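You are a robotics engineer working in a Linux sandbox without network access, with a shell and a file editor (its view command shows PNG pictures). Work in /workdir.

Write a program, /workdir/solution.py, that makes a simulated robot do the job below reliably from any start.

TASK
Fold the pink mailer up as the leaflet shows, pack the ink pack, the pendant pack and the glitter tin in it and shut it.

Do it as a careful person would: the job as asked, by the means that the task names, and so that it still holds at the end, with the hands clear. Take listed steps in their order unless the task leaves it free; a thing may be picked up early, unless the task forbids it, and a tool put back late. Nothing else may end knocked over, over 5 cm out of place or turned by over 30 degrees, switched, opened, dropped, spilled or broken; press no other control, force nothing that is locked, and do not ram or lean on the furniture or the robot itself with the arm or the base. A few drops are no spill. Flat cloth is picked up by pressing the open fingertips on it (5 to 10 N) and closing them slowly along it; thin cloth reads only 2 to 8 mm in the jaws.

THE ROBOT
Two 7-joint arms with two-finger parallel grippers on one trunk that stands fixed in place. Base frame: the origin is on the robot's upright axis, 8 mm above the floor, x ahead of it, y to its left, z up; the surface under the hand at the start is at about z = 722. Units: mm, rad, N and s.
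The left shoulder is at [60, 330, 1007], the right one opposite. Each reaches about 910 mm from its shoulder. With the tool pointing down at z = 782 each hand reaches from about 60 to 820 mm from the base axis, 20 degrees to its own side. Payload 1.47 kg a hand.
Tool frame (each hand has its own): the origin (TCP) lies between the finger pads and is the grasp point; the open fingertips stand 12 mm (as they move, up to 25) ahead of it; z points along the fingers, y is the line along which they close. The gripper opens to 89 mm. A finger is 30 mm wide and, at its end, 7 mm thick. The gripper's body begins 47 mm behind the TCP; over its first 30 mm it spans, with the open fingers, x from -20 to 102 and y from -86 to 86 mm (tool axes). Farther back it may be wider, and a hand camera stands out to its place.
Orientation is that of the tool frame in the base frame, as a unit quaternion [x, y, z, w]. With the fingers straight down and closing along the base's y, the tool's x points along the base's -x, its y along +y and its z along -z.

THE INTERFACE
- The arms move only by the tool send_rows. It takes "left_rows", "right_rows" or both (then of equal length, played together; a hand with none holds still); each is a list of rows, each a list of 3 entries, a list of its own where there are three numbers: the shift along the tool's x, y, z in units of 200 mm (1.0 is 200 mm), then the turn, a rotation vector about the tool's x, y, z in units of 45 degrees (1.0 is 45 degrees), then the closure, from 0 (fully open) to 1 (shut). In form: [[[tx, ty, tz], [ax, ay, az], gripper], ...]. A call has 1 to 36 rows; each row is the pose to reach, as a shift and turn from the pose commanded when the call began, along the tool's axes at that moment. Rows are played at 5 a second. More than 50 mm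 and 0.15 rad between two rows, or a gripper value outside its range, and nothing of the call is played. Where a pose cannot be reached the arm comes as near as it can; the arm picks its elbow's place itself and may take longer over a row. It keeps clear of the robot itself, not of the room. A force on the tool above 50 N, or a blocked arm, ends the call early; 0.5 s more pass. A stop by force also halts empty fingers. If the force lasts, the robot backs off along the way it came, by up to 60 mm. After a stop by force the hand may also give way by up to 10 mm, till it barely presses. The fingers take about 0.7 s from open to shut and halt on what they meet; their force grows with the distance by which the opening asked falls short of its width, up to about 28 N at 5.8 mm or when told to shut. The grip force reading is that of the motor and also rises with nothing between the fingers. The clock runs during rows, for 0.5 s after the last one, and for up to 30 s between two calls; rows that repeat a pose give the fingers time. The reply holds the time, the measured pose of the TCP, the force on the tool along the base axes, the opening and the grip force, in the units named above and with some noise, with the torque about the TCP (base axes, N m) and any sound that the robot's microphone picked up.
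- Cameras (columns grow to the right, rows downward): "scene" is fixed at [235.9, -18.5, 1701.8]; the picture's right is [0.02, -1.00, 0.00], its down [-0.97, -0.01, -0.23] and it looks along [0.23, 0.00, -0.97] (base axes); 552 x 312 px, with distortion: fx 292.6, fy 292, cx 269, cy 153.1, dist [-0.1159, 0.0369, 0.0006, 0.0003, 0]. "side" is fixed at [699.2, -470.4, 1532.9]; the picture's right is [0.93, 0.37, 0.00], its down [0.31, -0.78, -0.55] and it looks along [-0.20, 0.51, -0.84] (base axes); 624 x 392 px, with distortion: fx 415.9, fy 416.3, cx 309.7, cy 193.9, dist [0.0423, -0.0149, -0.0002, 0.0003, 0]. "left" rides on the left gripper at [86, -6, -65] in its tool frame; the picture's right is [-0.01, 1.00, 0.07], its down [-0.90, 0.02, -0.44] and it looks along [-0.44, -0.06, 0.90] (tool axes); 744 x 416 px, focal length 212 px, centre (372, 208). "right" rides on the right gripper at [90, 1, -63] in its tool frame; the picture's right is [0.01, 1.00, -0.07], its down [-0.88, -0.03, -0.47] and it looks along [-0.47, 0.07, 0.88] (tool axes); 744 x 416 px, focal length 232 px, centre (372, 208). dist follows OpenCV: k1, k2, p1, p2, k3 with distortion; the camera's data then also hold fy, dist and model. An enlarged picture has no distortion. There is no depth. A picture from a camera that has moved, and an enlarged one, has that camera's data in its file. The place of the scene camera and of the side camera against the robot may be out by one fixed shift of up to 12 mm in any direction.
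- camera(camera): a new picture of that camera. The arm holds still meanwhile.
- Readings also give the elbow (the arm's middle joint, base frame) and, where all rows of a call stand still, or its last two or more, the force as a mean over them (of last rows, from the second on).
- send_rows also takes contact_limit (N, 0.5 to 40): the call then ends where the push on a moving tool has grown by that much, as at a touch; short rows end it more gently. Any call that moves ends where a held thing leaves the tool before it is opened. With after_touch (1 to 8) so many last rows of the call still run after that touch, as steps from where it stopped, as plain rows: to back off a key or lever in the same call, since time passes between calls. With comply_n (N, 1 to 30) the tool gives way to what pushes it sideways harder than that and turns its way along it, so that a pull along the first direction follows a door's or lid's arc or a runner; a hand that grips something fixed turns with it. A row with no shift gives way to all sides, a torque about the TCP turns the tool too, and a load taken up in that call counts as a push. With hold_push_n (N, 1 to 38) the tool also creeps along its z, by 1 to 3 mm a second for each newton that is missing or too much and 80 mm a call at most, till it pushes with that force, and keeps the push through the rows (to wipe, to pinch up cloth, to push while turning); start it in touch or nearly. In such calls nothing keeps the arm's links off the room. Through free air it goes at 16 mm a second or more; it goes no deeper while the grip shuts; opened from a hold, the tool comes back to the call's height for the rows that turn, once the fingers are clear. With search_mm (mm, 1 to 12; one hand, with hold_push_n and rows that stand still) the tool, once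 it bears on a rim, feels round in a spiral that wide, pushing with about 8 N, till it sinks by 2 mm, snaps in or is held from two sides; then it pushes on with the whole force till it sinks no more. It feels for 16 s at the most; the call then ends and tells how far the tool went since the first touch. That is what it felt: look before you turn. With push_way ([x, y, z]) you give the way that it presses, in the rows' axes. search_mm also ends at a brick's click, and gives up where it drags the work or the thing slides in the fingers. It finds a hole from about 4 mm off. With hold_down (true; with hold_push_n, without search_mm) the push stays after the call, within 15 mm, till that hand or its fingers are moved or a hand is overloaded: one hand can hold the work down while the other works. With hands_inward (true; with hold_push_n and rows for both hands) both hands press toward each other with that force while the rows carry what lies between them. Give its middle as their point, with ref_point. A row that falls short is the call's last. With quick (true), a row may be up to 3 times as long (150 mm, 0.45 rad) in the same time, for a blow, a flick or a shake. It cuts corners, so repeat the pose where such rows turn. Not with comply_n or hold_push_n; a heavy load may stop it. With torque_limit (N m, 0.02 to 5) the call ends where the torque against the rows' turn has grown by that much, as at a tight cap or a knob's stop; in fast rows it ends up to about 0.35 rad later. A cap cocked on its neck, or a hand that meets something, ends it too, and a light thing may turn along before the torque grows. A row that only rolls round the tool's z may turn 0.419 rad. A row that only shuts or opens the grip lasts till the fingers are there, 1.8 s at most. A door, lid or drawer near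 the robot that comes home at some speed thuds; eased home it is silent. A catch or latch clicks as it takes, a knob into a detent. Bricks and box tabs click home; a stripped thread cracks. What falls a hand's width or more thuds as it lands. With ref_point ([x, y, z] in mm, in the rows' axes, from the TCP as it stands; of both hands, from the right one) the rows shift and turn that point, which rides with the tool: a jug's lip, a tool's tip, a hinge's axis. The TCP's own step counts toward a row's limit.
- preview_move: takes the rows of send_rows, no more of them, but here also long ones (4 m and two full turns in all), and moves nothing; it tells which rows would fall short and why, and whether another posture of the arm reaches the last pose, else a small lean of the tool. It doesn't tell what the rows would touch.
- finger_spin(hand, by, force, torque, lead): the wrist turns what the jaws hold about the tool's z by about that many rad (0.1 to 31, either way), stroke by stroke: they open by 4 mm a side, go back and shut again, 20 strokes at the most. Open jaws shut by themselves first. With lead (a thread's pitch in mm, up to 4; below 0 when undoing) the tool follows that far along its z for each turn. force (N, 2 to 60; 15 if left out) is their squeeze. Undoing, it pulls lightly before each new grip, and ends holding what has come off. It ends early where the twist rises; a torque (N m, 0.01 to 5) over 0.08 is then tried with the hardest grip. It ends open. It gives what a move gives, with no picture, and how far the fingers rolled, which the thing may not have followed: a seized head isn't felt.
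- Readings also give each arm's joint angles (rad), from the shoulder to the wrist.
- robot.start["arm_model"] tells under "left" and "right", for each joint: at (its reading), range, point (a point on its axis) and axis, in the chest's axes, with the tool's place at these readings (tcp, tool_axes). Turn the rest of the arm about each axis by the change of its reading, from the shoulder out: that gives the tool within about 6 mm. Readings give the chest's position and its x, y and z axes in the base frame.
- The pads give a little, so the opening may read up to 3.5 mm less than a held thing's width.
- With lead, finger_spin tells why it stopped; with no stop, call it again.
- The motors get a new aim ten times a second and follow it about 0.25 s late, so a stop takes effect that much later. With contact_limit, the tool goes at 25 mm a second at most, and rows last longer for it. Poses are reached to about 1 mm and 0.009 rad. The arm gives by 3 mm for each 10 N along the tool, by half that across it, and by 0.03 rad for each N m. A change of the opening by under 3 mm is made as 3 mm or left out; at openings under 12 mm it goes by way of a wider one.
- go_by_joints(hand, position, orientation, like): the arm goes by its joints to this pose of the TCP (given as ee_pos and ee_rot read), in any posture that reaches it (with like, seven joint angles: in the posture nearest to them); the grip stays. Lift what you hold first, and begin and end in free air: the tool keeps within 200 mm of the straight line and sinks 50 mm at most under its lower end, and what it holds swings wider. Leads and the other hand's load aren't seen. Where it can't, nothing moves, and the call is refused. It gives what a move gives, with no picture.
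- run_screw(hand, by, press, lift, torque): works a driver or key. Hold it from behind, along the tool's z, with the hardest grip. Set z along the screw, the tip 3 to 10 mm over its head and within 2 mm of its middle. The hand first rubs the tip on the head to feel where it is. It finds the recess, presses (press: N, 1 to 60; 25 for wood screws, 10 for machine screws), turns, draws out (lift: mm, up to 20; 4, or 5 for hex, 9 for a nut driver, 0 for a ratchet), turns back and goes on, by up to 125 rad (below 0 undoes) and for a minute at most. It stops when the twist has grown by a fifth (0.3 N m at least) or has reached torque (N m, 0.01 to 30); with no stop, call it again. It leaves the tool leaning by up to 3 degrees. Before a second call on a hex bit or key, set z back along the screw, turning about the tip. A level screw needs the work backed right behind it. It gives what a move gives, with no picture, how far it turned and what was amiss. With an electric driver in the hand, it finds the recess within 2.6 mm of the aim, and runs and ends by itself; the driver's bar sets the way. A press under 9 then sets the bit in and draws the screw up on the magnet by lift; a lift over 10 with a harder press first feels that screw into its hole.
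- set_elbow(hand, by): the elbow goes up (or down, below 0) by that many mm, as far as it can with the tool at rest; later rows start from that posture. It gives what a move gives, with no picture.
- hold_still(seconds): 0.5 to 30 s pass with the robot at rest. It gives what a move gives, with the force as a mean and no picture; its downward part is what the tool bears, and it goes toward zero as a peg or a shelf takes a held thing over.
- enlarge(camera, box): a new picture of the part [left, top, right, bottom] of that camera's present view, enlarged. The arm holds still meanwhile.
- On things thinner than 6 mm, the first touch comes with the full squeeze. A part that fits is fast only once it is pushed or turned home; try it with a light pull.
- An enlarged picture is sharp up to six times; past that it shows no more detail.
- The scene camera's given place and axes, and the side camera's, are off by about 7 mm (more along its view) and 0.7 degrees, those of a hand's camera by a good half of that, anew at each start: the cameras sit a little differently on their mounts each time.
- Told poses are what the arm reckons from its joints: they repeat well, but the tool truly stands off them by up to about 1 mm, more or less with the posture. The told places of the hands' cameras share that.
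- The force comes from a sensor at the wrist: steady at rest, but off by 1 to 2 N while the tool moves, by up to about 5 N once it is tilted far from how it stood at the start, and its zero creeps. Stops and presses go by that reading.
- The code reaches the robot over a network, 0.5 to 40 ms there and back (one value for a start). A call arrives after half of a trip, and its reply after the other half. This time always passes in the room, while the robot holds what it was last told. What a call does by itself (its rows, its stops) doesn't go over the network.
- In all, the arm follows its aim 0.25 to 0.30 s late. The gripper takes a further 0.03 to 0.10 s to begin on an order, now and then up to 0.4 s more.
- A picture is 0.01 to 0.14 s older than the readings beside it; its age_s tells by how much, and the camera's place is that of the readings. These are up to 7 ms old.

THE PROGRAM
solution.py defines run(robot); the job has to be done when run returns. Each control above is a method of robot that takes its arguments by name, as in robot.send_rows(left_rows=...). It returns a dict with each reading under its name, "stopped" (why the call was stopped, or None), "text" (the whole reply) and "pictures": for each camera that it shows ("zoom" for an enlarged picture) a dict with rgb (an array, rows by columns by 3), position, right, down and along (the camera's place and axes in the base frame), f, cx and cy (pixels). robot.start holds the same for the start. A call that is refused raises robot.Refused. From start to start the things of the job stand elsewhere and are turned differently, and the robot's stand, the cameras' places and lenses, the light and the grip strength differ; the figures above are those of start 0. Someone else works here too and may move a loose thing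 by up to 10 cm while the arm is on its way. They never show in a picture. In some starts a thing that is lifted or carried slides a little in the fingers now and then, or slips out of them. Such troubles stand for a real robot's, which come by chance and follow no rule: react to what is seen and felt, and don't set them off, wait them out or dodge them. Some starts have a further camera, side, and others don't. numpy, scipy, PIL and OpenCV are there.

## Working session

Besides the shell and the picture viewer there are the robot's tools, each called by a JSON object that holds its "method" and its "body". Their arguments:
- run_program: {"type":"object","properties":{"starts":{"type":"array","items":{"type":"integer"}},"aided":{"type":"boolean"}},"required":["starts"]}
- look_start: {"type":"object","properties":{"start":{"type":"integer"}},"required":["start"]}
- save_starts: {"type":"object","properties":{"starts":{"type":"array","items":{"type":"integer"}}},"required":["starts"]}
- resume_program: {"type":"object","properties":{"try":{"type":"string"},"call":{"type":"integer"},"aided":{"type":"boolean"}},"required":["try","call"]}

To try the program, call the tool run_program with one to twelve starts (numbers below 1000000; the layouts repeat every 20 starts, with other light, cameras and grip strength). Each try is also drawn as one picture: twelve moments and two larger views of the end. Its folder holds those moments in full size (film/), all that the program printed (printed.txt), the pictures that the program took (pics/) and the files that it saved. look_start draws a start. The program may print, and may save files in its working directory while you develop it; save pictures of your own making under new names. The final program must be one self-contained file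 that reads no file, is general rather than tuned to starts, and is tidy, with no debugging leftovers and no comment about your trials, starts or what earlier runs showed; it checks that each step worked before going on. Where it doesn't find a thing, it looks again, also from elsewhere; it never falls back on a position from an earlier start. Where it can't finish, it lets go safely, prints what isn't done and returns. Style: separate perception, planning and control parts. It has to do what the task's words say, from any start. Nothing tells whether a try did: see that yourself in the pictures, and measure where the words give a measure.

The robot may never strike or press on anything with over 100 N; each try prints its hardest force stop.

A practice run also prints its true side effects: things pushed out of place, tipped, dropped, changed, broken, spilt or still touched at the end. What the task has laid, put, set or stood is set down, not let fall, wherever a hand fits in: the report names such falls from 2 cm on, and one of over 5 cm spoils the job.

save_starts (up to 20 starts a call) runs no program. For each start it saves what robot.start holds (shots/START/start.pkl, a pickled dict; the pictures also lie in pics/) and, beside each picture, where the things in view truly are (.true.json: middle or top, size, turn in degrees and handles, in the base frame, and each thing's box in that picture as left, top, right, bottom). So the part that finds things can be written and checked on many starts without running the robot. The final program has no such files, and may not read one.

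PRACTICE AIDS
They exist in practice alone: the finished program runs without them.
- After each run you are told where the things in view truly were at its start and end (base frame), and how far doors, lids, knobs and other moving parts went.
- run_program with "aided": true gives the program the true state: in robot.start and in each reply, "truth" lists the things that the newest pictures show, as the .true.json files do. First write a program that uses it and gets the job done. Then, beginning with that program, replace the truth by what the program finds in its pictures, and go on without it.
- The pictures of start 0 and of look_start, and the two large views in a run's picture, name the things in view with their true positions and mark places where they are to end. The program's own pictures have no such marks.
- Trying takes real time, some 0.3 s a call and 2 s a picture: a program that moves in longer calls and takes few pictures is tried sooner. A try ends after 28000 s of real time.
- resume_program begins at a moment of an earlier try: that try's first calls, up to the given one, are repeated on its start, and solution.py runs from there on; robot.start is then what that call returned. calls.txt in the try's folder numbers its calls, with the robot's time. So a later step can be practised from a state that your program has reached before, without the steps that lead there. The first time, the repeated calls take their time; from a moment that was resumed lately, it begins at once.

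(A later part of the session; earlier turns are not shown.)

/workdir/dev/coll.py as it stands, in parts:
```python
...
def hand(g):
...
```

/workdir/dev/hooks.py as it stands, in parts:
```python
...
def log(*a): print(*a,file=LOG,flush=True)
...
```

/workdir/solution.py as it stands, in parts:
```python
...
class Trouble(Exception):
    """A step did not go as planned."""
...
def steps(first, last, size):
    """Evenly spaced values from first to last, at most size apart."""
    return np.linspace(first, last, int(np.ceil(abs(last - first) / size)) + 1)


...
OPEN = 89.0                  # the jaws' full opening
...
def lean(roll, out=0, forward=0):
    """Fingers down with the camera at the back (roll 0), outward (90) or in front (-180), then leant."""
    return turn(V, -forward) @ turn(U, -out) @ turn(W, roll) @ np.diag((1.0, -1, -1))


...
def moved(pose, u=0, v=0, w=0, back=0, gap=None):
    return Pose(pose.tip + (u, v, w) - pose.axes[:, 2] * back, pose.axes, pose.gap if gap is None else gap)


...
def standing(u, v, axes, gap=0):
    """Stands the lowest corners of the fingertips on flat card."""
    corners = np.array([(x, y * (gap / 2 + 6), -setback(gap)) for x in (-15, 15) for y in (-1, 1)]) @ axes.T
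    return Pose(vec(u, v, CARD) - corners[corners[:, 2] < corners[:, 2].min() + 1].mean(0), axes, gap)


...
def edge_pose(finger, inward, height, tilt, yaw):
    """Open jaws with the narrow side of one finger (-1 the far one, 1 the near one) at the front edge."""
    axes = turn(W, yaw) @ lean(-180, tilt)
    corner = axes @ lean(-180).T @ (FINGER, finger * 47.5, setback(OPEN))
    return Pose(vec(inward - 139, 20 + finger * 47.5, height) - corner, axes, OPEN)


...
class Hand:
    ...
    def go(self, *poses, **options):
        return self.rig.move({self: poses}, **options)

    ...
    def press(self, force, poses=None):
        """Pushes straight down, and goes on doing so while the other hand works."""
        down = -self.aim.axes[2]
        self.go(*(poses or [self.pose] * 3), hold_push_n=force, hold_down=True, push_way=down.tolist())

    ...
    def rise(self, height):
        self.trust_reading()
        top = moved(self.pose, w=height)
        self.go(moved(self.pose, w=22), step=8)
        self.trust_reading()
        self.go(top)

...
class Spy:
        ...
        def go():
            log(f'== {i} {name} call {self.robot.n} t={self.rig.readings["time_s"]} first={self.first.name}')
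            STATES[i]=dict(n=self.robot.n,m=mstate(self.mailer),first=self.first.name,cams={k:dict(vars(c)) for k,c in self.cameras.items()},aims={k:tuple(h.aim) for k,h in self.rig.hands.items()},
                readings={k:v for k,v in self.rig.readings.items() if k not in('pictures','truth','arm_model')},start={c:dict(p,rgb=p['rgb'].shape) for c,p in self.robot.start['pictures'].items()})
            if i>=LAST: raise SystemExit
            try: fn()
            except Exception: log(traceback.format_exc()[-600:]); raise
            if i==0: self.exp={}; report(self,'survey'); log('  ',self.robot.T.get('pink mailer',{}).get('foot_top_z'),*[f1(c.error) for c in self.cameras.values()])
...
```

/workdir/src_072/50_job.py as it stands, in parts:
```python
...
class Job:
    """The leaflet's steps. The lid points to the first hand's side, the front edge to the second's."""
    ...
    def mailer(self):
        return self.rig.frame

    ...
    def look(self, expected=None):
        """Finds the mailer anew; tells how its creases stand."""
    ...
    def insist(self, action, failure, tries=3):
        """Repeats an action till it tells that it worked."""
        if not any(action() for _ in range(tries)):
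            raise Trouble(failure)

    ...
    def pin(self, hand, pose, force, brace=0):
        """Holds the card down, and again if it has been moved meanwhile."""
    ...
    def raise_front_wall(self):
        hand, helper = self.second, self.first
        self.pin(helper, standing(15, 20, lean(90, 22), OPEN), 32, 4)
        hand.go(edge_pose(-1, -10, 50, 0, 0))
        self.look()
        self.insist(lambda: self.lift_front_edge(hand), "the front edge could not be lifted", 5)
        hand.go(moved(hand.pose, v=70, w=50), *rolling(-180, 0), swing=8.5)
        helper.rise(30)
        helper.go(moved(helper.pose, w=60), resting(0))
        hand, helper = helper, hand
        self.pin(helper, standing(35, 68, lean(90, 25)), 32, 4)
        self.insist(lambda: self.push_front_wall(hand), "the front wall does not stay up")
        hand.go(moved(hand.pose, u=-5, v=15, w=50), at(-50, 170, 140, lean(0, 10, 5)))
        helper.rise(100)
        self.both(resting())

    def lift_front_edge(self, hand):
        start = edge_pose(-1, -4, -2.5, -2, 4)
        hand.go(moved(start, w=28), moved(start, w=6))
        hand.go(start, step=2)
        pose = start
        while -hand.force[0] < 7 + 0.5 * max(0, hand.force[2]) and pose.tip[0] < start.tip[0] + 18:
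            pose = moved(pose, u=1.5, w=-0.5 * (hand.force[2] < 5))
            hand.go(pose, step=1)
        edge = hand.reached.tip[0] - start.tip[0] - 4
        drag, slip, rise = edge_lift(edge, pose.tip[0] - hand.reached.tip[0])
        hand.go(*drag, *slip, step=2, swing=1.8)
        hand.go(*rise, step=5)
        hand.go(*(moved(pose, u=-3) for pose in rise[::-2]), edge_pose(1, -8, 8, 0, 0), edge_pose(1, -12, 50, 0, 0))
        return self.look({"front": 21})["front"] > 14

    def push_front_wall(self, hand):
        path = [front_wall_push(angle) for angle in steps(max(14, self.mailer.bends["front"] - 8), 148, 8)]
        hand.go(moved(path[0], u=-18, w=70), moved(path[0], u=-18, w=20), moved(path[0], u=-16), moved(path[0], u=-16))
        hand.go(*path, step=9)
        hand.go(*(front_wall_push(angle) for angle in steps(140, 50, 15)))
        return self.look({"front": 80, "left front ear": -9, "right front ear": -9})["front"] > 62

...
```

```bash
cd /workdir && sed -n 1,45p runs/075_start344/log.txt | cut -c1-170; echo; sed -n '20,82p' runs/072_start344/calls.txt | tr '\n' ';'; echo; grep -h "lift_front_edge" runs/070_start69/log.txt | cut -c1-150; cat dev/build.py
```

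```text
== 0 finding the blank call 0 t=0.0 first=left
  #6 find_blank l -10,240,240 F -0,0,0  
  #6 find_blank r -11,240,240 F 0,0,0  
  #10 find_blank l -9,240,190 F -0,0,0  
  #10 find_blank r -10,240,191 F -0,0,0  
  CAL 0.65 0.80 0.85 0.73 0.74 0.85 0.84 0.84 0.85
  CAL 0.65 0.80 0.85 0.73 0.74 0.85 0.84 0.84 0.85
  #15 survey l -10,240,190 F -0,0,0  
  #15 survey r 15,20,28 F 0,-0,0  
  #16 survey r 15,20,5 e 0.3,0.2,22.3 F 0,-0,1 TOUCH 
  CAL 0.69 0.80 0.85 0.73 0.70 0.85 0.81 0.82 0.85
  #17 survey r 15,20,25 F -0,0,-0  
  #18 survey r 15,21,43 F 0,0,0  
#18 LOOK survey 389,39,725 -9.2 err -0.2,-0.0 -0.2
   [726.0, 729.0] -1.6,-9.6,15.0,0.5,-0.1,0.1 2.8,3.3,4.2,-0.1,-0.3,0.0 3.3,-4.9,6.1,0.5,0.0,0.1
== 1 raising the front wall call 18 t=26.6 first=right
  #19 pin r 16,1,-1 F -0,-0,1  
  #20 pin r 16,1,-4 e 0.2,-0.2,-2.1 F -6,8,31  
  #21 pin r 15,0,-3 e 3.8,-4.1,0.2 F -1,2,29  
#24 LOOK pin c0.74 389,40,725 -9.3 err -0.3,0.8 -0.3
  #25 raise_front_wall l -165,20,37 F -0,-0,0 oF -2,1,32  
#28 LOOK raise_front_wall c0.71 388,39,725 -9.1 err -0.8,-0.6 -0.1
  #29 lift_front_edge l -161,19,-8 F -0,-0,0 oF -2,2,32  
  #30 lift_front_edge l -161,19,-14 F -0,0,0 oF -2,2,32  
  #31 lift_front_edge l -161,19,-14 F -0,-0,1 oF -2,3,33  
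  #32 lift_front_edge l -159,19,-15 F -0,0,0 oF -2,3,33  
  #33 lift_front_edge l -158,19,-15 F -0,0,0 oF -2,3,32  
  #34 lift_front_edge l -157,20,-16 F -3,0,1 oF -2,2,32  
  #35 lift_front_edge l -157,20,-16 e -2.7,0.4,-0.1 F -5,1,2 oF -2,2,32  
  #36 lift_front_edge l -157,19,-16 e -4.2,0.2,0.2 F -7,1,4 oF -2,2,32  
  #37 lift_front_edge l -157,19,-17 e -5.5,-0.1,-0.3 F -11,-0,6 oF -2,2,32  
  #38 lift_front_edge l -151,22,-12 e -4.8,1.9,-2.0 F -8,2,-1 oF -2,2,30  
  #39 lift_front_edge l -119,20,36 e -2.3,-0.2,0.4 F -6,0,3 oF -2,2,30  
  #40 lift_front_edge l -166,20,38 F -0,0,0 oF -2,2,31  
#43 LOOK lift_front_edge c0.72 391,39,725 -9.6 err 0.8,-0.9 0.4 FW=25/26
  #44 raise_front_wall l -9,240,191 F -0,0,0 oF -1,2,31  
  #45 raise_front_wall r 9,6,1 e -4.8,5.5,-17.2 F 0,0,0  
  #46 raise_front_wall r 13,-0,27 F -0,0,1  
  #47 raise_front_wall r -9,240,191 F 0,0,0  
  #48 pin l 35,54,10 F -0,0,0  
  #49 pin l 36,54,9 F -12,4,32  
  #50 pin l 36,54,9 e 7.8,-1.9,-0.2 F 2,0,28  
#53 LOOK pin c0.79 388,35,725 -9.4 err 0.2,-1.8 -0.4
  #54 push_front_wall r -162,24,16 F 0,0,0 oF 0,0,31  
  #55 push_front_wall r -46,24,30 e -3.3,-0.7,3.7 F -8,4,11 oF 0,-0,32  

20 28.7 s send_rows;21 29.8 s send_rows;22 29.8 s enlarge;23 29.8 s enlarge;24 29.9 s enlarge;25 32.4 s send_rows;26 32.4 s enlarge;27 32.4 s enlarge;28 32.4 s enlarge;29 33.5 s send_rows;30 34.9 s send_rows;31 35.8 s send_rows;32 36.7 s send_rows;33 37.6 s send_rows;34 38.5 s send_rows;35 39.5 s send_rows;36 40.4 s send_rows;37 41.3 s send_rows;38 47.1 s send_rows;39 50.0 s send_rows;40 52.3 s send_rows;41 52.3 s enlarge;42 52.3 s enlarge;43 52.3 s enlarge;44 53.5 s send_rows;45 54.8 s send_rows;46 55.8 s send_rows;47 56.7 s send_rows;48 57.6 s send_rows;49 58.5 s send_rows;50 64.4 s send_rows;51 67.3 s send_rows;52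 69.6 s send_rows;53 69.6 s enlarge;54 69.6 s enlarge;55 69.7 s enlarge;56 71.0 s send_rows;57 72.4 s send_rows;58 73.5 s send_rows;59 74.4 s send_rows;60 75.3 s send_rows;61 80.9 s send_rows;62 83.8 s send_rows;63 86.1 s send_rows;64 86.1 s enlarge;65 86.1 s enlarge;66 86.2 s enlarge;67 87.6 s send_rows;68 88.8 s send_rows;69 89.7 s send_rows;70 90.6 s send_rows;71 91.5 s send_rows;72 92.5 s send_rows;73 93.4 s send_rows;74 94.3 s send_rows;75 95.2 s send_rows;76 96.2 s send_rows;77 101.9 s send_rows;78 104.8 s send_rows;79 107.1 s send_rows;80 107.1 s enlarge;81 107.2 s enlarge;82 107.2 s enlarge;
  #29 lift_front_edge l -162,18,-7 F -0,0,0 oF -3,2,31  
  #30 lift_front_edge l -162,17,-12 e -0.2,-1.9,1.8 F -1,-1,5 oF -3,2,31  
  #31 lift_front_edge l -162,17,-12 e -1.4,-2.4,1.5 F -3,-1,5 oF -2,2,31  
  #32 lift_front_edge l -160,17,-13 e -1.2,-2.3,1.1 F -3,-1,5 oF -3,2,32  
  #33 lift_front_edge l -158,18,-12 F -2,-0,4 oF -3,2,31  
  #34 lift_front_edge l -157,17,-13 e -1.5,-2.0,1.4 F -3,-1,5 oF -2,2,31  
  #35 lift_front_edge l -157,17,-13 e -2.6,-2.5,1.5 F -5,-2,6 oF -2,2,31  
  #36 lift_front_edge l -157,17,-13 e -3.8,-2.5,1.5 F -7,-1,8 oF -2,2,31  
  #37 lift_front_edge l -156,17,-13 e -5.2,-2.5,1.5 F -10,-1,9 oF -2,2,31  
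  #38 lift_front_edge l -156,17,-13 e -6.5,-2.7,1.4 F -12,-1,10 oF -2,2,31  
  #39 lift_front_edge l -152,21,-12 e -6.7,0.6,-2.0 F -9,1,-1 oF -2,2,31  
  #40 lift_front_edge l -120,19,35 e -4.2,-1.0,0.1 F -8,0,4 oF -2,2,31  
  #41 lift_front_edge l -167,20,37 F -0,-0,0 oF -2,3,32  
#44 LOOK lift_front_edge c0.80 454,18,730 -9.3 err -0.7,-0.7 -0.3 FW=26/26
"""build.py final | dev [last_stage] | resume RUN STAGE [last_stage]"""
import sys,glob,pickle,base64
src='\n\n'.join(open(f).read() for f in sorted(glob.glob('/workdir/src/*.py'))); a=sys.argv[1:]
if a[0]!='final':
    src+=open('/workdir/dev/hooks.py').read()
    if a[0]=='dev': src+=f"RESUME=None; FIRST=0; LAST={a[1] if len(a)>1 else 99}\n"
    else:
        S=pickle.load(open(f'/workdir/runs/{a[1]}/data.pkl','rb'))[0][int(a[2])]; print('call',S['n'])
        src+=f"RESUME={base64.b64encode(pickle.dumps(S))!r}; FIRST={a[2]}; LAST={a[3] if len(a)>3 else 99}\n"
compile(src,'solution.py','exec'); open('/workdir/solution.py','w').write(src)
```

```bash
cd /workdir && python3 - <<'E'
import glob,re
rows=[]
for f in sorted(glob.glob('runs/0[4-7]*/log.txt')):
    L=[l for l in open(f) if re.match(r'\s+#\d+ lift_front_edge',l)]
    if len(L)<6: continue
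    F=lambda l:[int(float(x)) for x in re.search(r' F (\S+)',l)[1].split(',')]
    P=lambda l:[int(float(x)) for x in l.split()[3].split(',')]
    T=open(f).read()
    m=re.search(r'LOOK survey (\S+).*\n\s+(\[\S+)',T)
    dz=float(m[1].split(',')[2])-float(m[2].strip('[,')) if m else None
    fw=re.search(r'LOOK lift_front_edge.*FW=(\S+)',T)
    rows.append((F(L[1])[2],P(L[1])[2],F(L[-4]),P(L[-4])[2],F(L[-3]),dz,L[0].split()[2],fw and fw[1],f[5:-8]))
rows.sort(key=lambda r:r[0])
for r in rows[:16]+rows[-6:]: print(r)
import collections; print(sorted(collections.Counter(r[0] for r in rows).items()))
E
```

```text
(0, -13, [-9, 0, 4], -16, [-8, 1, -2], 0.0, 'r', '26/27', '040_start16')
(0, -14, [-11, -2, 6], -17, [-6, -1, -2], -1.0, 'l', '26/27', '041_start12')
(0, -13, [-11, -2, 6], -16, [-6, 0, -1], -1.0, 'l', '27/26', '043_start4')
(0, -14, [-10, 1, 3], -16, [-6, 0, -2], 0.0, 'r', '26/27', '046_start56')
(0, -14, [-11, 0, 8], -16, [-7, 2, -2], 0.0, 'l', '26/26', '049_start132')
(0, -14, [-11, 0, 3], -17, [-7, 1, -2], 0.0, 'r', '27/27', '049_start56')
(0, -14, [-11, -1, 5], -16, [-7, 1, -1], 0.0, 'l', '27/28', '051_start64')
(0, -13, [-12, 2, 9], -16, [-9, 4, -1], -1.0, 'l', '24/23', '056_start72')
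(0, -13, [-9, 1, 1], -17, [-8, 1, -2], -1.0, 'l', '26/26', '056_start76')
(0, -14, [-12, -1, 7], -17, [-8, 1, -2], -1.0, 'l', '25/26', '065_start1004')
(0, -13, [-12, 3, 8], -16, [-7, 1, -2], -1.0, 'l', '28/27', '065_start1012')
(0, -13, [-11, 0, 3], -17, [-10, 0, -2], 0.0, 'l', '27/27', '065_start1016')
(0, -13, [-13, 1, 9], -16, [-10, 2, 1], -1.0, 'l', '27/26', '070_start1012')
(0, -13, [-10, 1, 3], -17, [-8, 1, -2], 0.0, 'l', '27/27', '070_start1016')
(0, -14, [-12, 1, 9], -16, [-8, 1, -2], 0.0, 'l', '26/26', '071_start72')
(0, -14, [-11, 0, 6], -17, [-8, 2, -1], -1.0, 'l', '25/26', '075_start344')
(7, -12, [-1, 1, 1], -12, [-11, 1, 1], 0.0, 'l', '26/27', '040_start18')
(7, -11, [-14, 1, 11], -13, [-8, 1, -1], -1.0, 'l', '26/26', '049_start58')
(7, -12, [0, 1, 2], -11, [-10, 2, 0], 0.0, 'r', '26/26', '051_start65')
(7, -12, [-13, 0, 12], -14, [-9, 2, -1], 0.0, 'r', '26/26', '071_start1015')
(8, -12, [-15, -2, 11], -13, [-10, 1, 2], -1.0, 'r', '24/24', '056_start68')
(8, -12, [-18, 2, 17], -13, [-11, 1, 0], 0.0, 'l', '26/27', '061_start318')
[(0, 16), (3, 1), (4, 10), (5, 25), (6, 27), (7, 4), (8, 2)]
```

```bash
cd /workdir && python3 - <<'E'
p='src/50_job.py'; s=open(p).read()
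a='''        hand, helper = self.second, self.first
        self.pin(helper, standing(15, 20, lean(90, 22), OPEN), 32, 4)
        hand.go(edge_pose(-1, -10, 50, 0, 0))
        self.look()
        self.insist(lambda: self.lift_front_edge(hand), "the front edge could not be lifted", 5)
'''
b='''        hand, helper = self.second, self.first
        self.insist(lambda: self.lift_front_edge(hand), "the front edge could not be lifted", 5)
'''
assert s.count(a)==1; s=s.replace(a,b)
a='''    def lift_front_edge(self, hand):
        start ='''
b='''    def lift_front_edge(self, hand):
        helper = hand.other
        self.pin(helper, standing(15, 20, lean(90, 22), OPEN), 32, 4)
        hand.go(edge_pose(-1, -10, 50, 0, 0))
        self.look()
        start ='''
assert s.count(a)==1; s=s.replace(a,b)
a='''        return self.look({"front": 21})["front"] > 14
'''
b='''        if self.look({"front": 21})["front"] > 14:
            return True
        helper.press(20, [moved(helper.pose, u=shift) for shift in steps(0, 12, 1.5)])      # away from the table's rim
        helper.rise(30)
        self.look()
        return False
'''
assert s.count(a)==1; s=s.replace(a,b)
open(p,'w').write(s)
E
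awk 'length>120' src/*.py; python3 dev/build.py dev 2 && cat >> solution.py <<'E'
_N=[]
def edge_lift(edge,push,_f=edge_lift):
    _N.append(1); return _f(edge,-3 if len(_N)==1 else push)
E
```

```text
(no output)
```

{"method": "run_program", "body": {"starts": [344,76,72,73], "aided": true}}

```text
start 344: the program ran to its end; ended at 145 s after 125 calls; force stops 0; side effects: none; picture: runs/076_start344/film.png
truly, at the start (base frame, mm): pink mailer middle [388.0, 39.0, 727.0], turned -99.0 degrees; ink pack middle [688.0, -196.0, 735.0], turned -159.0 degrees; pink mailer inside top [392.0, 39.0, 729.0], turned -99.0 degrees; pendant pack middle [757.0, 174.0, 734.0], turned -101.0 degrees; glitter tin middle [656.0, 224.0, 734.0], turned -130.0 degrees; pink mailer left inner wall middle [424.0, 258.0, 727.0], turned to 0.0 degrees (shut 90.0, open 0.0); pink mailer left wall top middle [418.0, 222.0, 727.0], turned to 0.0 degrees (shut 90.0, open 0.0); pink mailer left outer wall middle [412.0, 185.0, 727.0], turned to 0.0 degrees (shut 90.0, open 0.0); pink mailer left back ear middle [514.0, 163.0, 727.0], turned to 0.0 degrees (shut 90.0, open 0.0); pink mailer right back ear middle [468.0, -118.0, 727.0], turned to 0.0 degrees (shut 90.0, open 0.0); pink mailer right wall top middle [359.0, -143.0, 727.0], turned to 0.0 degrees (shut 90.0, open 0.0); pink mailer right outer wall middle [365.0, -106.0, 727.0], turned to 0.0 degrees (shut 90.0, open 0.0); pink mailer right inner wall middle [353.0, -179.0, 727.0], turned to 0.0 degrees (shut 90.0, open 0.0); pink mailer left front ear middle [309.0, 197.0, 727.0], turned to -0.0 degrees (shut 90.0, open 0.0); pink mailer right lid wing middle [576.0, -121.0, 727.0], turned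 to 0.0 degrees (shut 90.0, open 0.0); pink mailer left lid wing middle [618.0, 131.0, 727.0], turned to 0.0 degrees (shut 90.0, open 0.0)
truly, at the end (base frame, mm): pink mailer middle [394.0, 32.0, 728.0], turned -100.0 degrees; ink pack middle [688.0, -196.0, 735.0], turned -159.0 degrees; pink mailer inside top [398.0, 31.0, 729.0], turned -100.0 degrees; pendant pack middle [757.0, 174.0, 734.0], turned -101.0 degrees; glitter tin middle [656.0, 224.0, 734.0], turned -130.0 degrees; pink mailer left inner wall middle [432.0, 250.0, 728.0], turned to -0.0 degrees (shut 90.0, open 0.0); pink mailer right inner wall middle [356.0, -186.0, 728.0], turned to -0.0 degrees (shut 90.0, open 0.0); pink mailer left wall top middle [425.0, 214.0, 728.0], turned to 0.0 degrees (shut 90.0, open 0.0); pink mailer right wall top middle [362.0, -150.0, 728.0], turned to -0.0 degrees (shut 90.0, open 0.0); pink mailer left front ear middle [336.0, 187.0, 758.0], turned to -3.3 degrees (shut 90.0, open 0.0); pink mailer right front ear middle [287.0, -94.0, 758.0], turned to -3.3 degrees (shut 90.0, open 0.0); pink mailer left outer wall middle [419.0, 177.0, 728.0], turned to 0.0 degrees (shut 90.0, open 0.0); pink mailer right outer wall middle [368.0, -113.0, 728.0], turned to 0.0 degrees (shut 90.0, open 0.0); pink mailer left back ear middle [521.0, 154.0, 728.0], turned to 0.0 degrees (shut 90.0, open 0.0); pink mailer right back ear middle [472.0, -126.0, 728.0], turned to 0.1 degrees (shut 90.0, open 0.0); pink mailer front wall middle [313.0, 46.0, 759.0], turned to 71.1 degrees (shut 90.0, open 0.0)
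truly, parts that move: pink mailer left inner wall turns from 90 (shut) to 0 (open) degrees: 0 at the start, 0 to 0 on the way, -0 at the end; pink mailer left wall top turns from 90 (shut) to 0 (open) degrees: 0 at the start, 0 to 0 on the way, 0 at the end; pink mailer left outer wall turns from 90 (shut) to 0 (open) degrees: 0 at the start, 0 to 0 on the way, 0 at the end; pink mailer left back ear turns from 90 (shut) to 0 (open) degrees: 0 at the start, 0 to 0 on the way, 0 at the end; pink mailer right back ear turns from 90 (shut) to 0 (open) degrees: 0 at the start, 0 to 0.1 on the way, 0.1 at the end; pink mailer right wall top turns from 90 (shut) to 0 (open) degrees: 0 at the start, 0 to 0 on the way, -0 at the end; pink mailer right outer wall turns from 90 (shut) to 0 (open) degrees: 0 at the start, 0 to 0.1 on the way, 0 at the end; pink mailer right inner wall turns from 90 (shut) to 0 (open) degrees: 0 at the start, 0 to 0 on the way, -0 at the end

start 76: the program ran to its end; ended at 208 s after 188 calls; force stops 0; side effects: none; picture: runs/076_start76/film.png
truly, at the start (base frame, mm): pink mailer middle [356.0, -7.0, 725.0], turned -91.0 degrees; ink pack middle [666.0, -235.0, 732.0], turned -160.0 degrees; pink mailer inside top [360.0, -7.0, 726.0], turned -91.0 degrees; pendant pack middle [704.0, 206.0, 732.0], turned 21.0 degrees; glitter tin middle [727.0, 114.0, 731.0], turned 80.0 degrees; pink mailer right back ear middle [457.0, -152.0, 725.0], turned to 0.0 degrees (shut 90.0, open 0.0); pink mailer right outer wall middle [353.0, -155.0, 725.0], turned to 0.0 degrees (shut 90.0, open 0.0); pink mailer right wall top middle [352.0, -192.0, 725.0], turned to 0.0 degrees (shut 90.0, open 0.0); pink mailer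 right lid wing middle [564.0, -139.0, 725.0], turned to 0.0 degrees (shut 90.0, open 0.0); pink mailer right inner wall middle [351.0, -229.0, 725.0], turned to 0.0 degrees (shut 90.0, open 0.0); pink mailer back wall middle [461.0, -9.0, 725.0], turned to -0.0 degrees (shut 90.0, open 0.0); pink mailer left inner wall middle [360.0, 214.0, 725.0], turned to 0.0 degrees (shut 90.0, open 0.0); pink mailer left wall top middle [359.0, 178.0, 725.0], turned to 0.0 degrees (shut 90.0, open 0.0); pink mailer left outer wall middle [359.0, 140.0, 725.0], turned to 0.0 degrees (shut 90.0, open 0.0); pink mailer left back ear middle [463.0, 133.0, 725.0], turned to 0.0 degrees (shut 90.0, open 0.0); pink mailer lid middle [565.0, -12.0, 725.0], turned to -0.0 degrees (shut 90.0, open 0.0)
truly, at the end (base frame, mm): pink mailer middle [364.0, -16.0, 725.0], turned -92.0 degrees; ink pack middle [666.0, -235.0, 732.0], turned -160.0 degrees; pink mailer inside top [368.0, -16.0, 726.0], turned -92.0 degrees; pendant pack middle [704.0, 206.0, 732.0], turned 21.0 degrees; glitter tin middle [727.0, 114.0, 731.0], turned 80.0 degrees; pink mailer left inner wall middle [373.0, 206.0, 725.0], turned to -0.0 degrees (shut 90.0, open 0.0); pink mailer right inner wall middle [355.0, -237.0, 725.0], turned to -0.0 degrees (shut 90.0, open 0.0); pink mailer left wall top middle [371.0, 169.0, 725.0], turned to -0.0 degrees (shut 90.0, open 0.0); pink mailer right wall top middle [357.0, -200.0, 725.0], turned to -0.0 degrees (shut 90.0, open 0.0); pink mailer left front ear middle [286.0, 130.0, 755.0], turned to -2.8 degrees (shut 90.0, open 0.0); pink mailer right front ear middle [275.0, -155.0, 755.0], turned to -2.8 degrees (shut 90.0, open 0.0); pink mailer left outer wall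 middle [370.0, 132.0, 725.0], turned to 0.0 degrees (shut 90.0, open 0.0); pink mailer right outer wall middle [358.0, -163.0, 725.0], turned to 0.0 degrees (shut 90.0, open 0.0); pink mailer left back ear middle [474.0, 123.0, 725.0], turned to 0.0 degrees (shut 90.0, open 0.0); pink mailer right back ear middle [462.0, -162.0, 725.0], turned to 0.0 degrees (shut 90.0, open 0.0); pink mailer front wall middle [282.0, -12.0, 757.0], turned to 71.1 degrees (shut 90.0, open 0.0)
truly, parts that move: pink mailer right back ear turns from 90 (shut) to 0 (open) degrees: 0 at the start, 0 to 0 on the way, 0 at the end; pink mailer right outer wall turns from 90 (shut) to 0 (open) degrees: 0 at the start, 0 to 0 on the way, 0 at the end; pink mailer right wall top turns from 90 (shut) to 0 (open) degrees: 0 at the start, 0 to 0 on the way, -0 at the end; pink mailer right lid wing turns from 90 (shut) to 0 (open) degrees: 0 at the start, 0 to 0 on the way, 0 at the end; pink mailer right inner wall turns from 90 (shut) to 0 (open) degrees: 0 at the start, 0 to 0 on the way, -0 at the end; pink mailer back wall turns from 90 (shut) to 0 (open) degrees: -0 at the start, -0 to -0 on the way, 0 at the end; pink mailer left inner wall turns from 90 (shut) to 0 (open) degrees: 0 at the start, 0 to 0 on the way, -0 at the end; pink mailer left wall top turns from 90 (shut) to 0 (open) degrees: 0 at the start, 0 to 0 on the way, -0 at the end

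start 72: the program ran to its end; ended at 118 s after 92 calls; force stops 0; side effects: none; picture: runs/076_start72/film.png
truly, at the start (base frame, mm): pink mailer middle [407.0, 116.0, 737.0], turned -109.0 degrees; ink pack middle [611.0, -226.0, 744.0], turned 167.0 degrees; pink mailer inside top [411.0, 114.0, 738.0], turned -109.0 degrees; pendant pack middle [766.0, 129.0, 744.0], turned -89.0 degrees; glitter tin middle [607.0, 272.0, 743.0], turned -94.0 degrees; pink mailer right back ear middle [458.0, -53.0, 737.0], turned to 0.0 degrees (shut 90.0, open 0.0); pink mailer right lid wing middle [564.0, -75.0, 737.0], turned to 0.0 degrees (shut 90.0, open 0.0); pink mailer right outer wall middle [358.0, -23.0, 737.0], turned to 0.0 degrees (shut 90.0, open 0.0); pink mailer right wall top middle [346.0, -59.0, 737.0], turned to 0.0 degrees (shut 90.0, open 0.0); pink mailer right inner wall middle [334.0, -93.0, 737.0], turned to 0.0 degrees (shut 90.0, open 0.0); pink mailer back wall middle [507.0, 81.0, 737.0], turned to -0.0 degrees (shut 90.0, open 0.0); pink mailer left front ear middle [356.0, 285.0, 737.0], turned to -0.0 degrees (shut 90.0, open 0.0); pink mailer lid middle [605.0, 46.0, 737.0], turned to -0.0 degrees (shut 90.0, open 0.0); pink mailer left outer wall middle [456.0, 255.0, 737.0], turned to 0.0 degrees (shut 90.0, open 0.0); pink mailer left wall top middle [469.0, 290.0, 737.0], turned to 0.0 degrees (shut 90.0, open 0.0); pink mailer left inner wall middle [481.0, 325.0, 737.0], turned to 0.0 degrees (shut 90.0, open 0.0)
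truly, at the end (base frame, mm): pink mailer middle [404.0, 111.0, 737.0], turned -109.0 degrees; ink pack middle [611.0, -226.0, 744.0], turned 167.0 degrees; pink mailer inside top [408.0, 110.0, 738.0], turned -109.0 degrees; pendant pack middle [766.0, 129.0, 744.0], turned -89.0 degrees; glitter tin middle [607.0, 272.0, 743.0], turned -94.0 degrees; pink mailer right inner wall middle [332.0, -99.0, 737.0], turned to 0.0 degrees (shut 90.0, open 0.0); pink mailer left inner wall middle [475.0, 321.0, 737.0], turned to -0.0 degrees (shut 90.0, open 0.0); pink mailer right wall top middle [344.0, -64.0, 737.0], turned to 0.0 degrees (shut 90.0, open 0.0); pink mailer left wall top middle [463.0, 286.0, 737.0], turned to -0.0 degrees (shut 90.0, open 0.0); pink mailer right front ear middle [279.0, 3.0, 767.0], turned to -0.9 degrees (shut 90.0, open 0.0); pink mailer left front ear middle [371.0, 273.0, 767.0], turned to -0.9 degrees (shut 90.0, open 0.0); pink mailer right outer wall middle [356.0, -28.0, 737.0], turned to 0.0 degrees (shut 90.0, open 0.0); pink mailer left outer wall middle [451.0, 251.0, 737.0], turned to 0.0 degrees (shut 90.0, open 0.0); pink mailer right back ear middle [456.0, -57.0, 737.0], turned to 0.0 degrees (shut 90.0, open 0.0); pink mailer left back ear middle [548.0, 212.0, 737.0], turned to 0.0 degrees (shut 90.0, open 0.0); pink mailer front wall middle [325.0, 138.0, 768.0], turned to 70.0 degrees (shut 90.0, open 0.0)
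truly, parts that move: pink mailer right back ear turns from 90 (shut) to 0 (open) degrees: 0 at the start, 0 to 0 on the way, 0 at the end; pink mailer right lid wing turns from 90 (shut) to 0 (open) degrees: 0 at the start, 0 to 0 on the way, 0 at the end; pink mailer right outer wall turns from 90 (shut) to 0 (open) degrees: 0 at the start, 0 to 0 on the way, 0 at the end; pink mailer right wall top turns from 90 (shut) to 0 (open) degrees: 0 at the start, 0 to 0 on the way, 0 at the end; pink mailer right inner wall turns from 90 (shut) to 0 (open) degrees: 0 at the start, 0 to 0 on the way, 0 at the end; pink mailer back wall turns from 90 (shut) to 0 (open) degrees: -0 at the start, -0 to -0 on the way, -0 at the end; pink mailer left front ear turns from 90 (shut) to 0 (open) degrees: -0 at the start, -8.9 to -0 on the way, -0.9 at the end; pink mailer lid turns from 90 (shut) to 0 (open) degrees: -0 at the start, -0 to -0 on the way, -0 at the end

start 73: the program ran to its end; ended at 124 s after 97 calls; force stops 0; side effects: none; picture: runs/076_start73/film.png
truly, at the start (base frame, mm): pink mailer middle [475.0, -31.0, 737.0], turned -79.0 degrees; ink pack middle [670.0, -209.0, 744.0], turned -164.0 degrees; pink mailer inside top [479.0, -30.0, 738.0], turned -79.0 degrees; pendant pack middle [688.0, 220.0, 744.0], turned -32.0 degrees; glitter tin middle [581.0, 197.0, 743.0], turned -97.0 degrees; pink mailer left inner wall middle [435.0, 187.0, 737.0], turned to 0.0 degrees (shut 90.0, open 0.0); pink mailer left wall top middle [441.0, 151.0, 737.0], turned to 0.0 degrees (shut 90.0, open 0.0); pink mailer right front ear middle [399.0, -190.0, 737.0], turned to -0.0 degrees (shut 90.0, open 0.0); pink mailer left outer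 wall middle [448.0, 114.0, 737.0], turned to 0.0 degrees (shut 90.0, open 0.0); pink mailer right outer wall middle [502.0, -176.0, 737.0], turned to 0.0 degrees (shut 90.0, open 0.0); pink mailer right wall top middle [509.0, -213.0, 737.0], turned to 0.0 degrees (shut 90.0, open 0.0); pink mailer left front ear middle [347.0, 90.0, 737.0], turned to -0.0 degrees (shut 90.0, open 0.0); pink mailer right inner wall middle [516.0, -249.0, 737.0], turned to 0.0 degrees (shut 90.0, open 0.0); pink mailer left back ear middle [552.0, 128.0, 737.0], turned to 0.0 degrees (shut 90.0, open 0.0); pink mailer front wall middle [372.0, -51.0, 737.0], turned to 0.0 degrees (shut 90.0, open 0.0); pink mailer right back ear middle [604.0, -152.0, 737.0], turned to 0.0 degrees (shut 90.0, open 0.0)
truly, at the end (base frame, mm): pink mailer middle [475.0, -27.0, 737.0], turned -79.0 degrees; ink pack middle [670.0, -209.0, 744.0], turned -164.0 degrees; pink mailer inside top [479.0, -26.0, 738.0], turned -79.0 degrees; pendant pack middle [688.0, 220.0, 744.0], turned -32.0 degrees; glitter tin middle [581.0, 197.0, 743.0], turned -97.0 degrees; pink mailer left inner wall middle [432.0, 191.0, 737.0], turned to 0.0 degrees (shut 90.0, open 0.0); pink mailer right inner wall middle [518.0, -244.0, 737.0], turned to -0.0 degrees (shut 90.0, open 0.0); pink mailer left wall top middle [439.0, 155.0, 737.0], turned to -0.0 degrees (shut 90.0, open 0.0); pink mailer right wall top middle [510.0, -208.0, 737.0], turned to 0.0 degrees (shut 90.0, open 0.0); pink mailer left front ear middle [366.0, 97.0, 768.0], turned to -0.8 degrees (shut 90.0, open 0.0); pink mailer right front ear middle [421.0, -182.0, 768.0], turned to -0.8 degrees (shut 90.0, open 0.0); pink mailer left outer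 wall middle [446.0, 118.0, 737.0], turned to 0.0 degrees (shut 90.0, open 0.0); pink mailer right outer wall middle [503.0, -171.0, 737.0], turned to 0.0 degrees (shut 90.0, open 0.0); pink mailer right back ear middle [604.0, -146.0, 737.0], turned to 0.0 degrees (shut 90.0, open 0.0); pink mailer left back ear middle [549.0, 133.0, 737.0], turned to 0.0 degrees (shut 90.0, open 0.0); pink mailer front wall middle [393.0, -43.0, 769.0], turned to 70.3 degrees (shut 90.0, open 0.0)
truly, parts that move: pink mailer left inner wall turns from 90 (shut) to 0 (open) degrees: 0 at the start, 0 to 0 on the way, 0 at the end; pink mailer left wall top turns from 90 (shut) to 0 (open) degrees: 0 at the start, 0 to 0 on the way, -0 at the end; pink mailer right front ear turns from 90 (shut) to 0 (open) degrees: -0 at the start, -9.4 to -0 on the way, -0.8 at the end; pink mailer left outer wall turns from 90 (shut) to 0 (open) degrees: 0 at the start, 0 to 0 on the way, 0 at the end; pink mailer right outer wall turns from 90 (shut) to 0 (open) degrees: 0 at the start, 0 to 0.1 on the way, 0 at the end; pink mailer right wall top turns from 90 (shut) to 0 (open) degrees: 0 at the start, 0 to 0 on the way, 0 at the end; pink mailer left front ear turns from 90 (shut) to 0 (open) degrees: -0 at the start, -9.4 to -0 on the way, -0.8 at the end; pink mailer right inner wall turns from 90 (shut) to 0 (open) degrees: 0 at the start, 0 to 0 on the way, -0 at the end
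```

```bash
cd /workdir && grep -E "lift_front_edge|LOOK pin" runs/076_start76/log.txt | sed 's/lift_front_edge//' | cut -c1-110 | head -100
```

```text
#24 LOOK pin c0.79 355,-6,722 -1.4 err -1.0,0.6 -0.4
  #25  l -165,21,37 F -0,-0,0 oF 0,0,31  
#28 LOOK  c0.72 355,-8,722 -1.3 err -1.0,-0.7 -0.3
  #29  l -162,19,-8 F -0,0,0 oF -1,1,32  
  #30  l -162,20,-13 F -0,-0,0 oF -1,1,32  
  #31  l -160,19,-14 F -0,-0,-0 oF -0,1,31  
  #32  l -159,19,-15 F -0,-0,-0 oF -0,1,32  
  #33  l -158,19,-16 F -0,-0,0 oF -1,1,31  
  #34  l -157,19,-15 F -3,-1,0 oF -1,1,32  
  #35  l -157,19,-16 e -2.2,-0.4,0.4 F -5,0,1 oF -0,1,31  
  #36  l -156,19,-16 e -3.3,-0.5,0.7 F -7,-0,3 oF -0,1,31  
  #37  l -156,19,-16 e -4.6,-0.7,0.9 F -9,0,3 oF -0,1,31  
  #38  l -154,20,-10 F -0,-0,0 oF -0,1,31  
  #39  l -120,20,35 F -0,-0,0 oF -1,1,32  
  #40  l -167,20,38 F -0,-0,-0 oF -1,1,32  
#43 LOOK  c0.73 355,-7,722 -1.3 err -0.6,-0.4 -0.3 FW=0/1
  #44  r 17,0,-4 e -9.6,-0.0,-0.4 F -9,1,21  
  #45  r 20,4,11 e 3.3,3.8,-7.8 F 0,0,0  
  #46  r 17,0,26 F 0,0,0  
#49 LOOK  c0.80 358,-9,722 -1.5 err -0.0,0.5 -0.5
#55 LOOK pin c0.73 358,-10,722 -1.4 err -0.8,-0.6 -0.4
  #56  l -165,20,37 F -0,0,-0 oF -1,1,32  
#59 LOOK  c0.72 358,-10,722 -1.4 err -1.1,-0.6 -0.4
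  #60  l -162,19,-8 F -0,0,-0 oF -1,1,31  
  #61  l -162,19,-14 F -0,-0,0 oF -1,1,32  
  #62  l -161,19,-14 F -0,0,0 oF -0,0,30  
  #63  l -159,20,-15 F -0,0,0 oF -1,1,32  
  #64  l -157,19,-15 F -0,-0,-0 oF -1,1,31  
  #65  l -157,19,-16 F -2,-1,0 oF -1,1,31  
  #66  l -156,19,-16 e -2.0,0.1,0.2 F -5,-0,0 oF -1,1,31  
  #67  l -156,19,-17 e -3.5,-0.2,-0.1 F -7,0,2 oF -1,1,31  
  #68  l -156,19,-17 e -4.8,-0.2,0.4 F -9,1,3 oF -0,1,31  
  #69  l -154,20,-11 e -7.6,0.4,-1.3 F -14,-1,-3 oF -0,1,31  
  #70  l -116,20,35 F -0,-0,-0 oF -1,2,33  
  #71  l -166,20,37 F -0,0,-0 oF -1,2,33  
#74 LOOK  c0.74 361,-10,722 -1.9 err -1.2,0.4 0.1 FW=0/0
  #75  r 16,1,-3 e -8.5,0.2,-0.5 F -8,-1,20  
  #76  r 18,4,9 e 2.3,3.4,-10.0 F 0,0,0 stopped in row 3 (right hand): LEFT 
  #77  r 16,1,19 F -0,1,0  
  #78  r 15,1,26 F 0,0,0  
#81 LOOK  c0.81 362,-12,722 -1.9 err -0.6,0.2 0.1
#87 LOOK pin c0.74 363,-12,722 -1.9 err -0.5,0.3 0.1
  #88  l -164,19,38 F -0,0,0 oF -0,0,31  
#91 LOOK  c0.75 363,-12,722 -1.9 err -0.4,0.1 0.1
  #92  l -162,20,-8 F 0,0,-0 oF -1,-0,31  
  #93  l -163,19,-13 F -0,-0,0 oF -1,0,31  
  #94  l -161,19,-14 F -0,-0,0 oF -1,0,31  
  #95  l -159,19,-15 F -0,-0,0 oF -1,0,31  
  #96  l -158,20,-15 F -2,-1,-0 oF -1,0,32  
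  #97  l -158,19,-15 e -2.1,0.1,0.2 F -5,0,1 oF -1,0,31  
  #98  l -158,19,-16 e -3.4,-0.3,0.3 F -7,1,3 oF -1,0,31  
  #99  l -157,19,-16 e -4.6,-0.4,0.8 F -9,0,4 oF -1,-0,31  
  #100  l -157,19,-16 e -5.8,-0.2,1.3 F -11,-0,4 oF -1,-1,30  
  #101  l -159,21,-12 e -12.2,1.2,-2.7 F -21,-1,-3 oF -1,-0,31  
  #102  l -116,20,35 F -0,-0,0 oF -2,0,31  
  #103  l -166,20,37 F 0,-0,-0 oF -2,0,32  
#106 LOOK  c0.75 363,-12,722 -1.8 err -0.2,0.0 0.2 FW=0/0
  #107  r 18,1,-3 e -8.8,0.2,-0.4 F -8,-1,20  
  #108  r 21,4,12 e 3.1,3.3,-7.0 F 0,0,-0  
  #109  r 17,1,26 F -0,0,0  
#112 LOOK  c0.81 366,-14,722 -1.9 err -0.9,-0.3 0.1
#118 LOOK pin c0.75 366,-14,722 -1.9 err -0.9,-0.5 0.1
  #119  l -164,20,37 F -0,-0,0 oF -1,1,32  
#122 LOOK  c0.75 366,-14,722 -1.9 err -0.9,-0.4 0.1
  #123  l -161,18,-7 F -0,-0,0 oF -1,1,32  
  #124  l -162,19,-13 F 0,-0,-0 oF -1,1,32  
  #125  l -162,19,-14 F -3,-1,-0 oF -1,1,33  
  #126  l -161,19,-14 e -2.5,0.0,0.5 F -5,-0,1 oF -1,1,32  
  #127  l -161,19,-15 e -3.6,-0.2,0.5 F -7,-1,2 oF -1,1,32  
  #128  l -161,19,-15 e -4.9,-0.4,0.8 F -9,-2,3 oF -1,1,32  
  #129  l -162,21,-12 e -11.0,0.9,-2.0 F -19,-3,-5 gap 87.7 oF -1,1,32  
  #130  l -120,21,35 F -0,-0,0 oF -1,1,31  
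  #131  l -166,20,37 F -0,-0,-0 oF -1,1,32  
#134 LOOK  c0.75 366,-14,722 -2.0 err -0.8,-0.3 0.0 FW=0/0
  #135  r 18,0,-3 e -8.9,0.1,-0.4 F -9,-1,21  
  #136  r 21,3,11 e 3.1,3.0,-7.8 F 0,0,-0  
  #137  r 18,0,27 F 0,0,0  
#140 LOOK  c0.81 368,-16,722 -2.1 err -1.1,0.2 -0.1
#146 LOOK pin c0.74 368,-16,722 -2.1 err -0.9,0.1 -0.1
  #147  l -165,20,37 F -0,-0,0 oF 0,0,31  
#150 LOOK  c0.75 368,-16,722 -2.1 err -0.9,0.1 -0.1
  #151  l -161,18,-8 F -0,-0,0 oF -0,-0,31  
  #152  l -162,17,-11 e 0.2,-2.0,2.8 F -2,-2,6 oF -0,-0,31  
  #153  l -162,17,-11 e -1.3,-2.5,2.8 F -3,-2,6 oF -0,-0,31  
  #154  l -160,17,-11 e -1.1,-2.3,2.6 F -3,-1,6 oF -0,0,31  
  #155  l -158,18,-11 e -1.1,-1.2,2.6 F -3,-1,5 oF -0,-0,31  
  #156  l -158,17,-12 e -1.8,-1.9,2.2 F -3,-2,5 oF -1,-0,31  
  #157  l -156,18,-12 e -1.9,-1.5,2.2 F -4,-1,5 oF -0,0,31  
  #158  l -156,18,-12 e -3.1,-1.3,2.6 F -6,-2,5 oF -0,-0,31  
  #159  l -156,18,-12 e -4.5,-1.5,3.0 F -8,-0,9 oF -0,0,31  
  #160  l -156,18,-12 e -6.0,-1.6,3.1 F -10,-2,8 oF -0,0,31  
  #161  l -156,18,-12 e -7.3,-1.6,3.2 F -12,0,10 oF -0,0,31  
  #162  l -150,22,-10 e -6.2,2.1,-0.5 F -10,2,-0 oF -1,1,31  
  #163  l -119,20,37 e -4.0,-0.1,1.8 F -8,1,4 oF -1,0,30  
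  #164  l -167,21,38 F -0,-0,-0 oF -1,1,31  
#167 LOOK  c0.78 371,-16,721 -2.9 err -1.0,0.2 0.1 FW=22/22
#178 LOOK pin c0.79 368,-18,722 -2.6 err -0.9,-0.5 -0.6
```

```bash
cd /workdir && python3 - <<'E'
p='src/50_job.py'; s=open(p).read()
a='''        self.insist(lambda: self.lift_front_edge(hand), "the front edge could not be lifted", 5)
'''
b='''        for inward in (32, 32, 0, 0, 0):      # a finger that catches on the table's rim loses the edge
            self.pin(helper, standing(15, 20, lean(90, 22), OPEN), 32, 4)
            if self.lift_front_edge(hand):
                break
            self.drag_blank(helper, inward)
        else:
            raise Trouble("the front edge could not be lifted")
'''
assert s.count(a)==1; s=s.replace(a,b)
a='''    def lift_front_edge(self, hand):
        helper = hand.other
        self.pin(helper, standing(15, 20, lean(90, 22), OPEN), 32, 4)
'''
b='''    def drag_blank(self, hand, inward):
        hand.press(20, [moved(hand.pose, u=shift) for shift in np.linspace(0, inward, 16)])
        hand.rise(30)
        self.look()

    def lift_front_edge(self, hand):
'''
assert s.count(a)==1; s=s.replace(a,b)
a=s[s.index('        if self.look({"front": 21})["front"] > 14:'):s.index('    def push_front_wall')]
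s=s.replace(a,'''        return self.look({"front": 21})["front"] > 14

''')
open(p,'w').write(s)
E
diff src_072/50_job.py src/50_job.py; awk 'length>120' src/*.py; python3 dev/build.py dev 3 && cat >> solution.py <<'E'
def _rfw(self,_f=Job.raise_front_wall):
    x=self.mailer.origin[0]
    self.pin(self.first, standing(15, 20, lean(90, 22), OPEN), 32, 4)
    self.drag_blank(self.first, 17 if x<370 else 11 if x<400 else 13)
    _f(self)
Job.raise_front_wall=_rfw
E
```

```text
134,137c134,140
<         self.pin(helper, standing(15, 20, lean(90, 22), OPEN), 32, 4)
<         hand.go(edge_pose(-1, -10, 50, 0, 0))
<         self.look()
<         self.insist(lambda: self.lift_front_edge(hand), "the front edge could not be lifted", 5)
---
>         for inward in (32, 32, 0, 0, 0):      # a finger that catches on the table's rim loses the edge
>             self.pin(helper, standing(15, 20, lean(90, 22), OPEN), 32, 4)
>             if self.lift_front_edge(hand):
>                 break
>             self.drag_blank(helper, inward)
>         else:
>             raise Trouble("the front edge could not be lifted")
147a151,155
>     def drag_blank(self, hand, inward):
>         hand.press(20, [moved(hand.pose, u=shift) for shift in np.linspace(0, inward, 16)])
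>         hand.rise(30)
>         self.look()
> 
148a157,158
>         hand.go(edge_pose(-1, -10, 50, 0, 0))
>         self.look()
```

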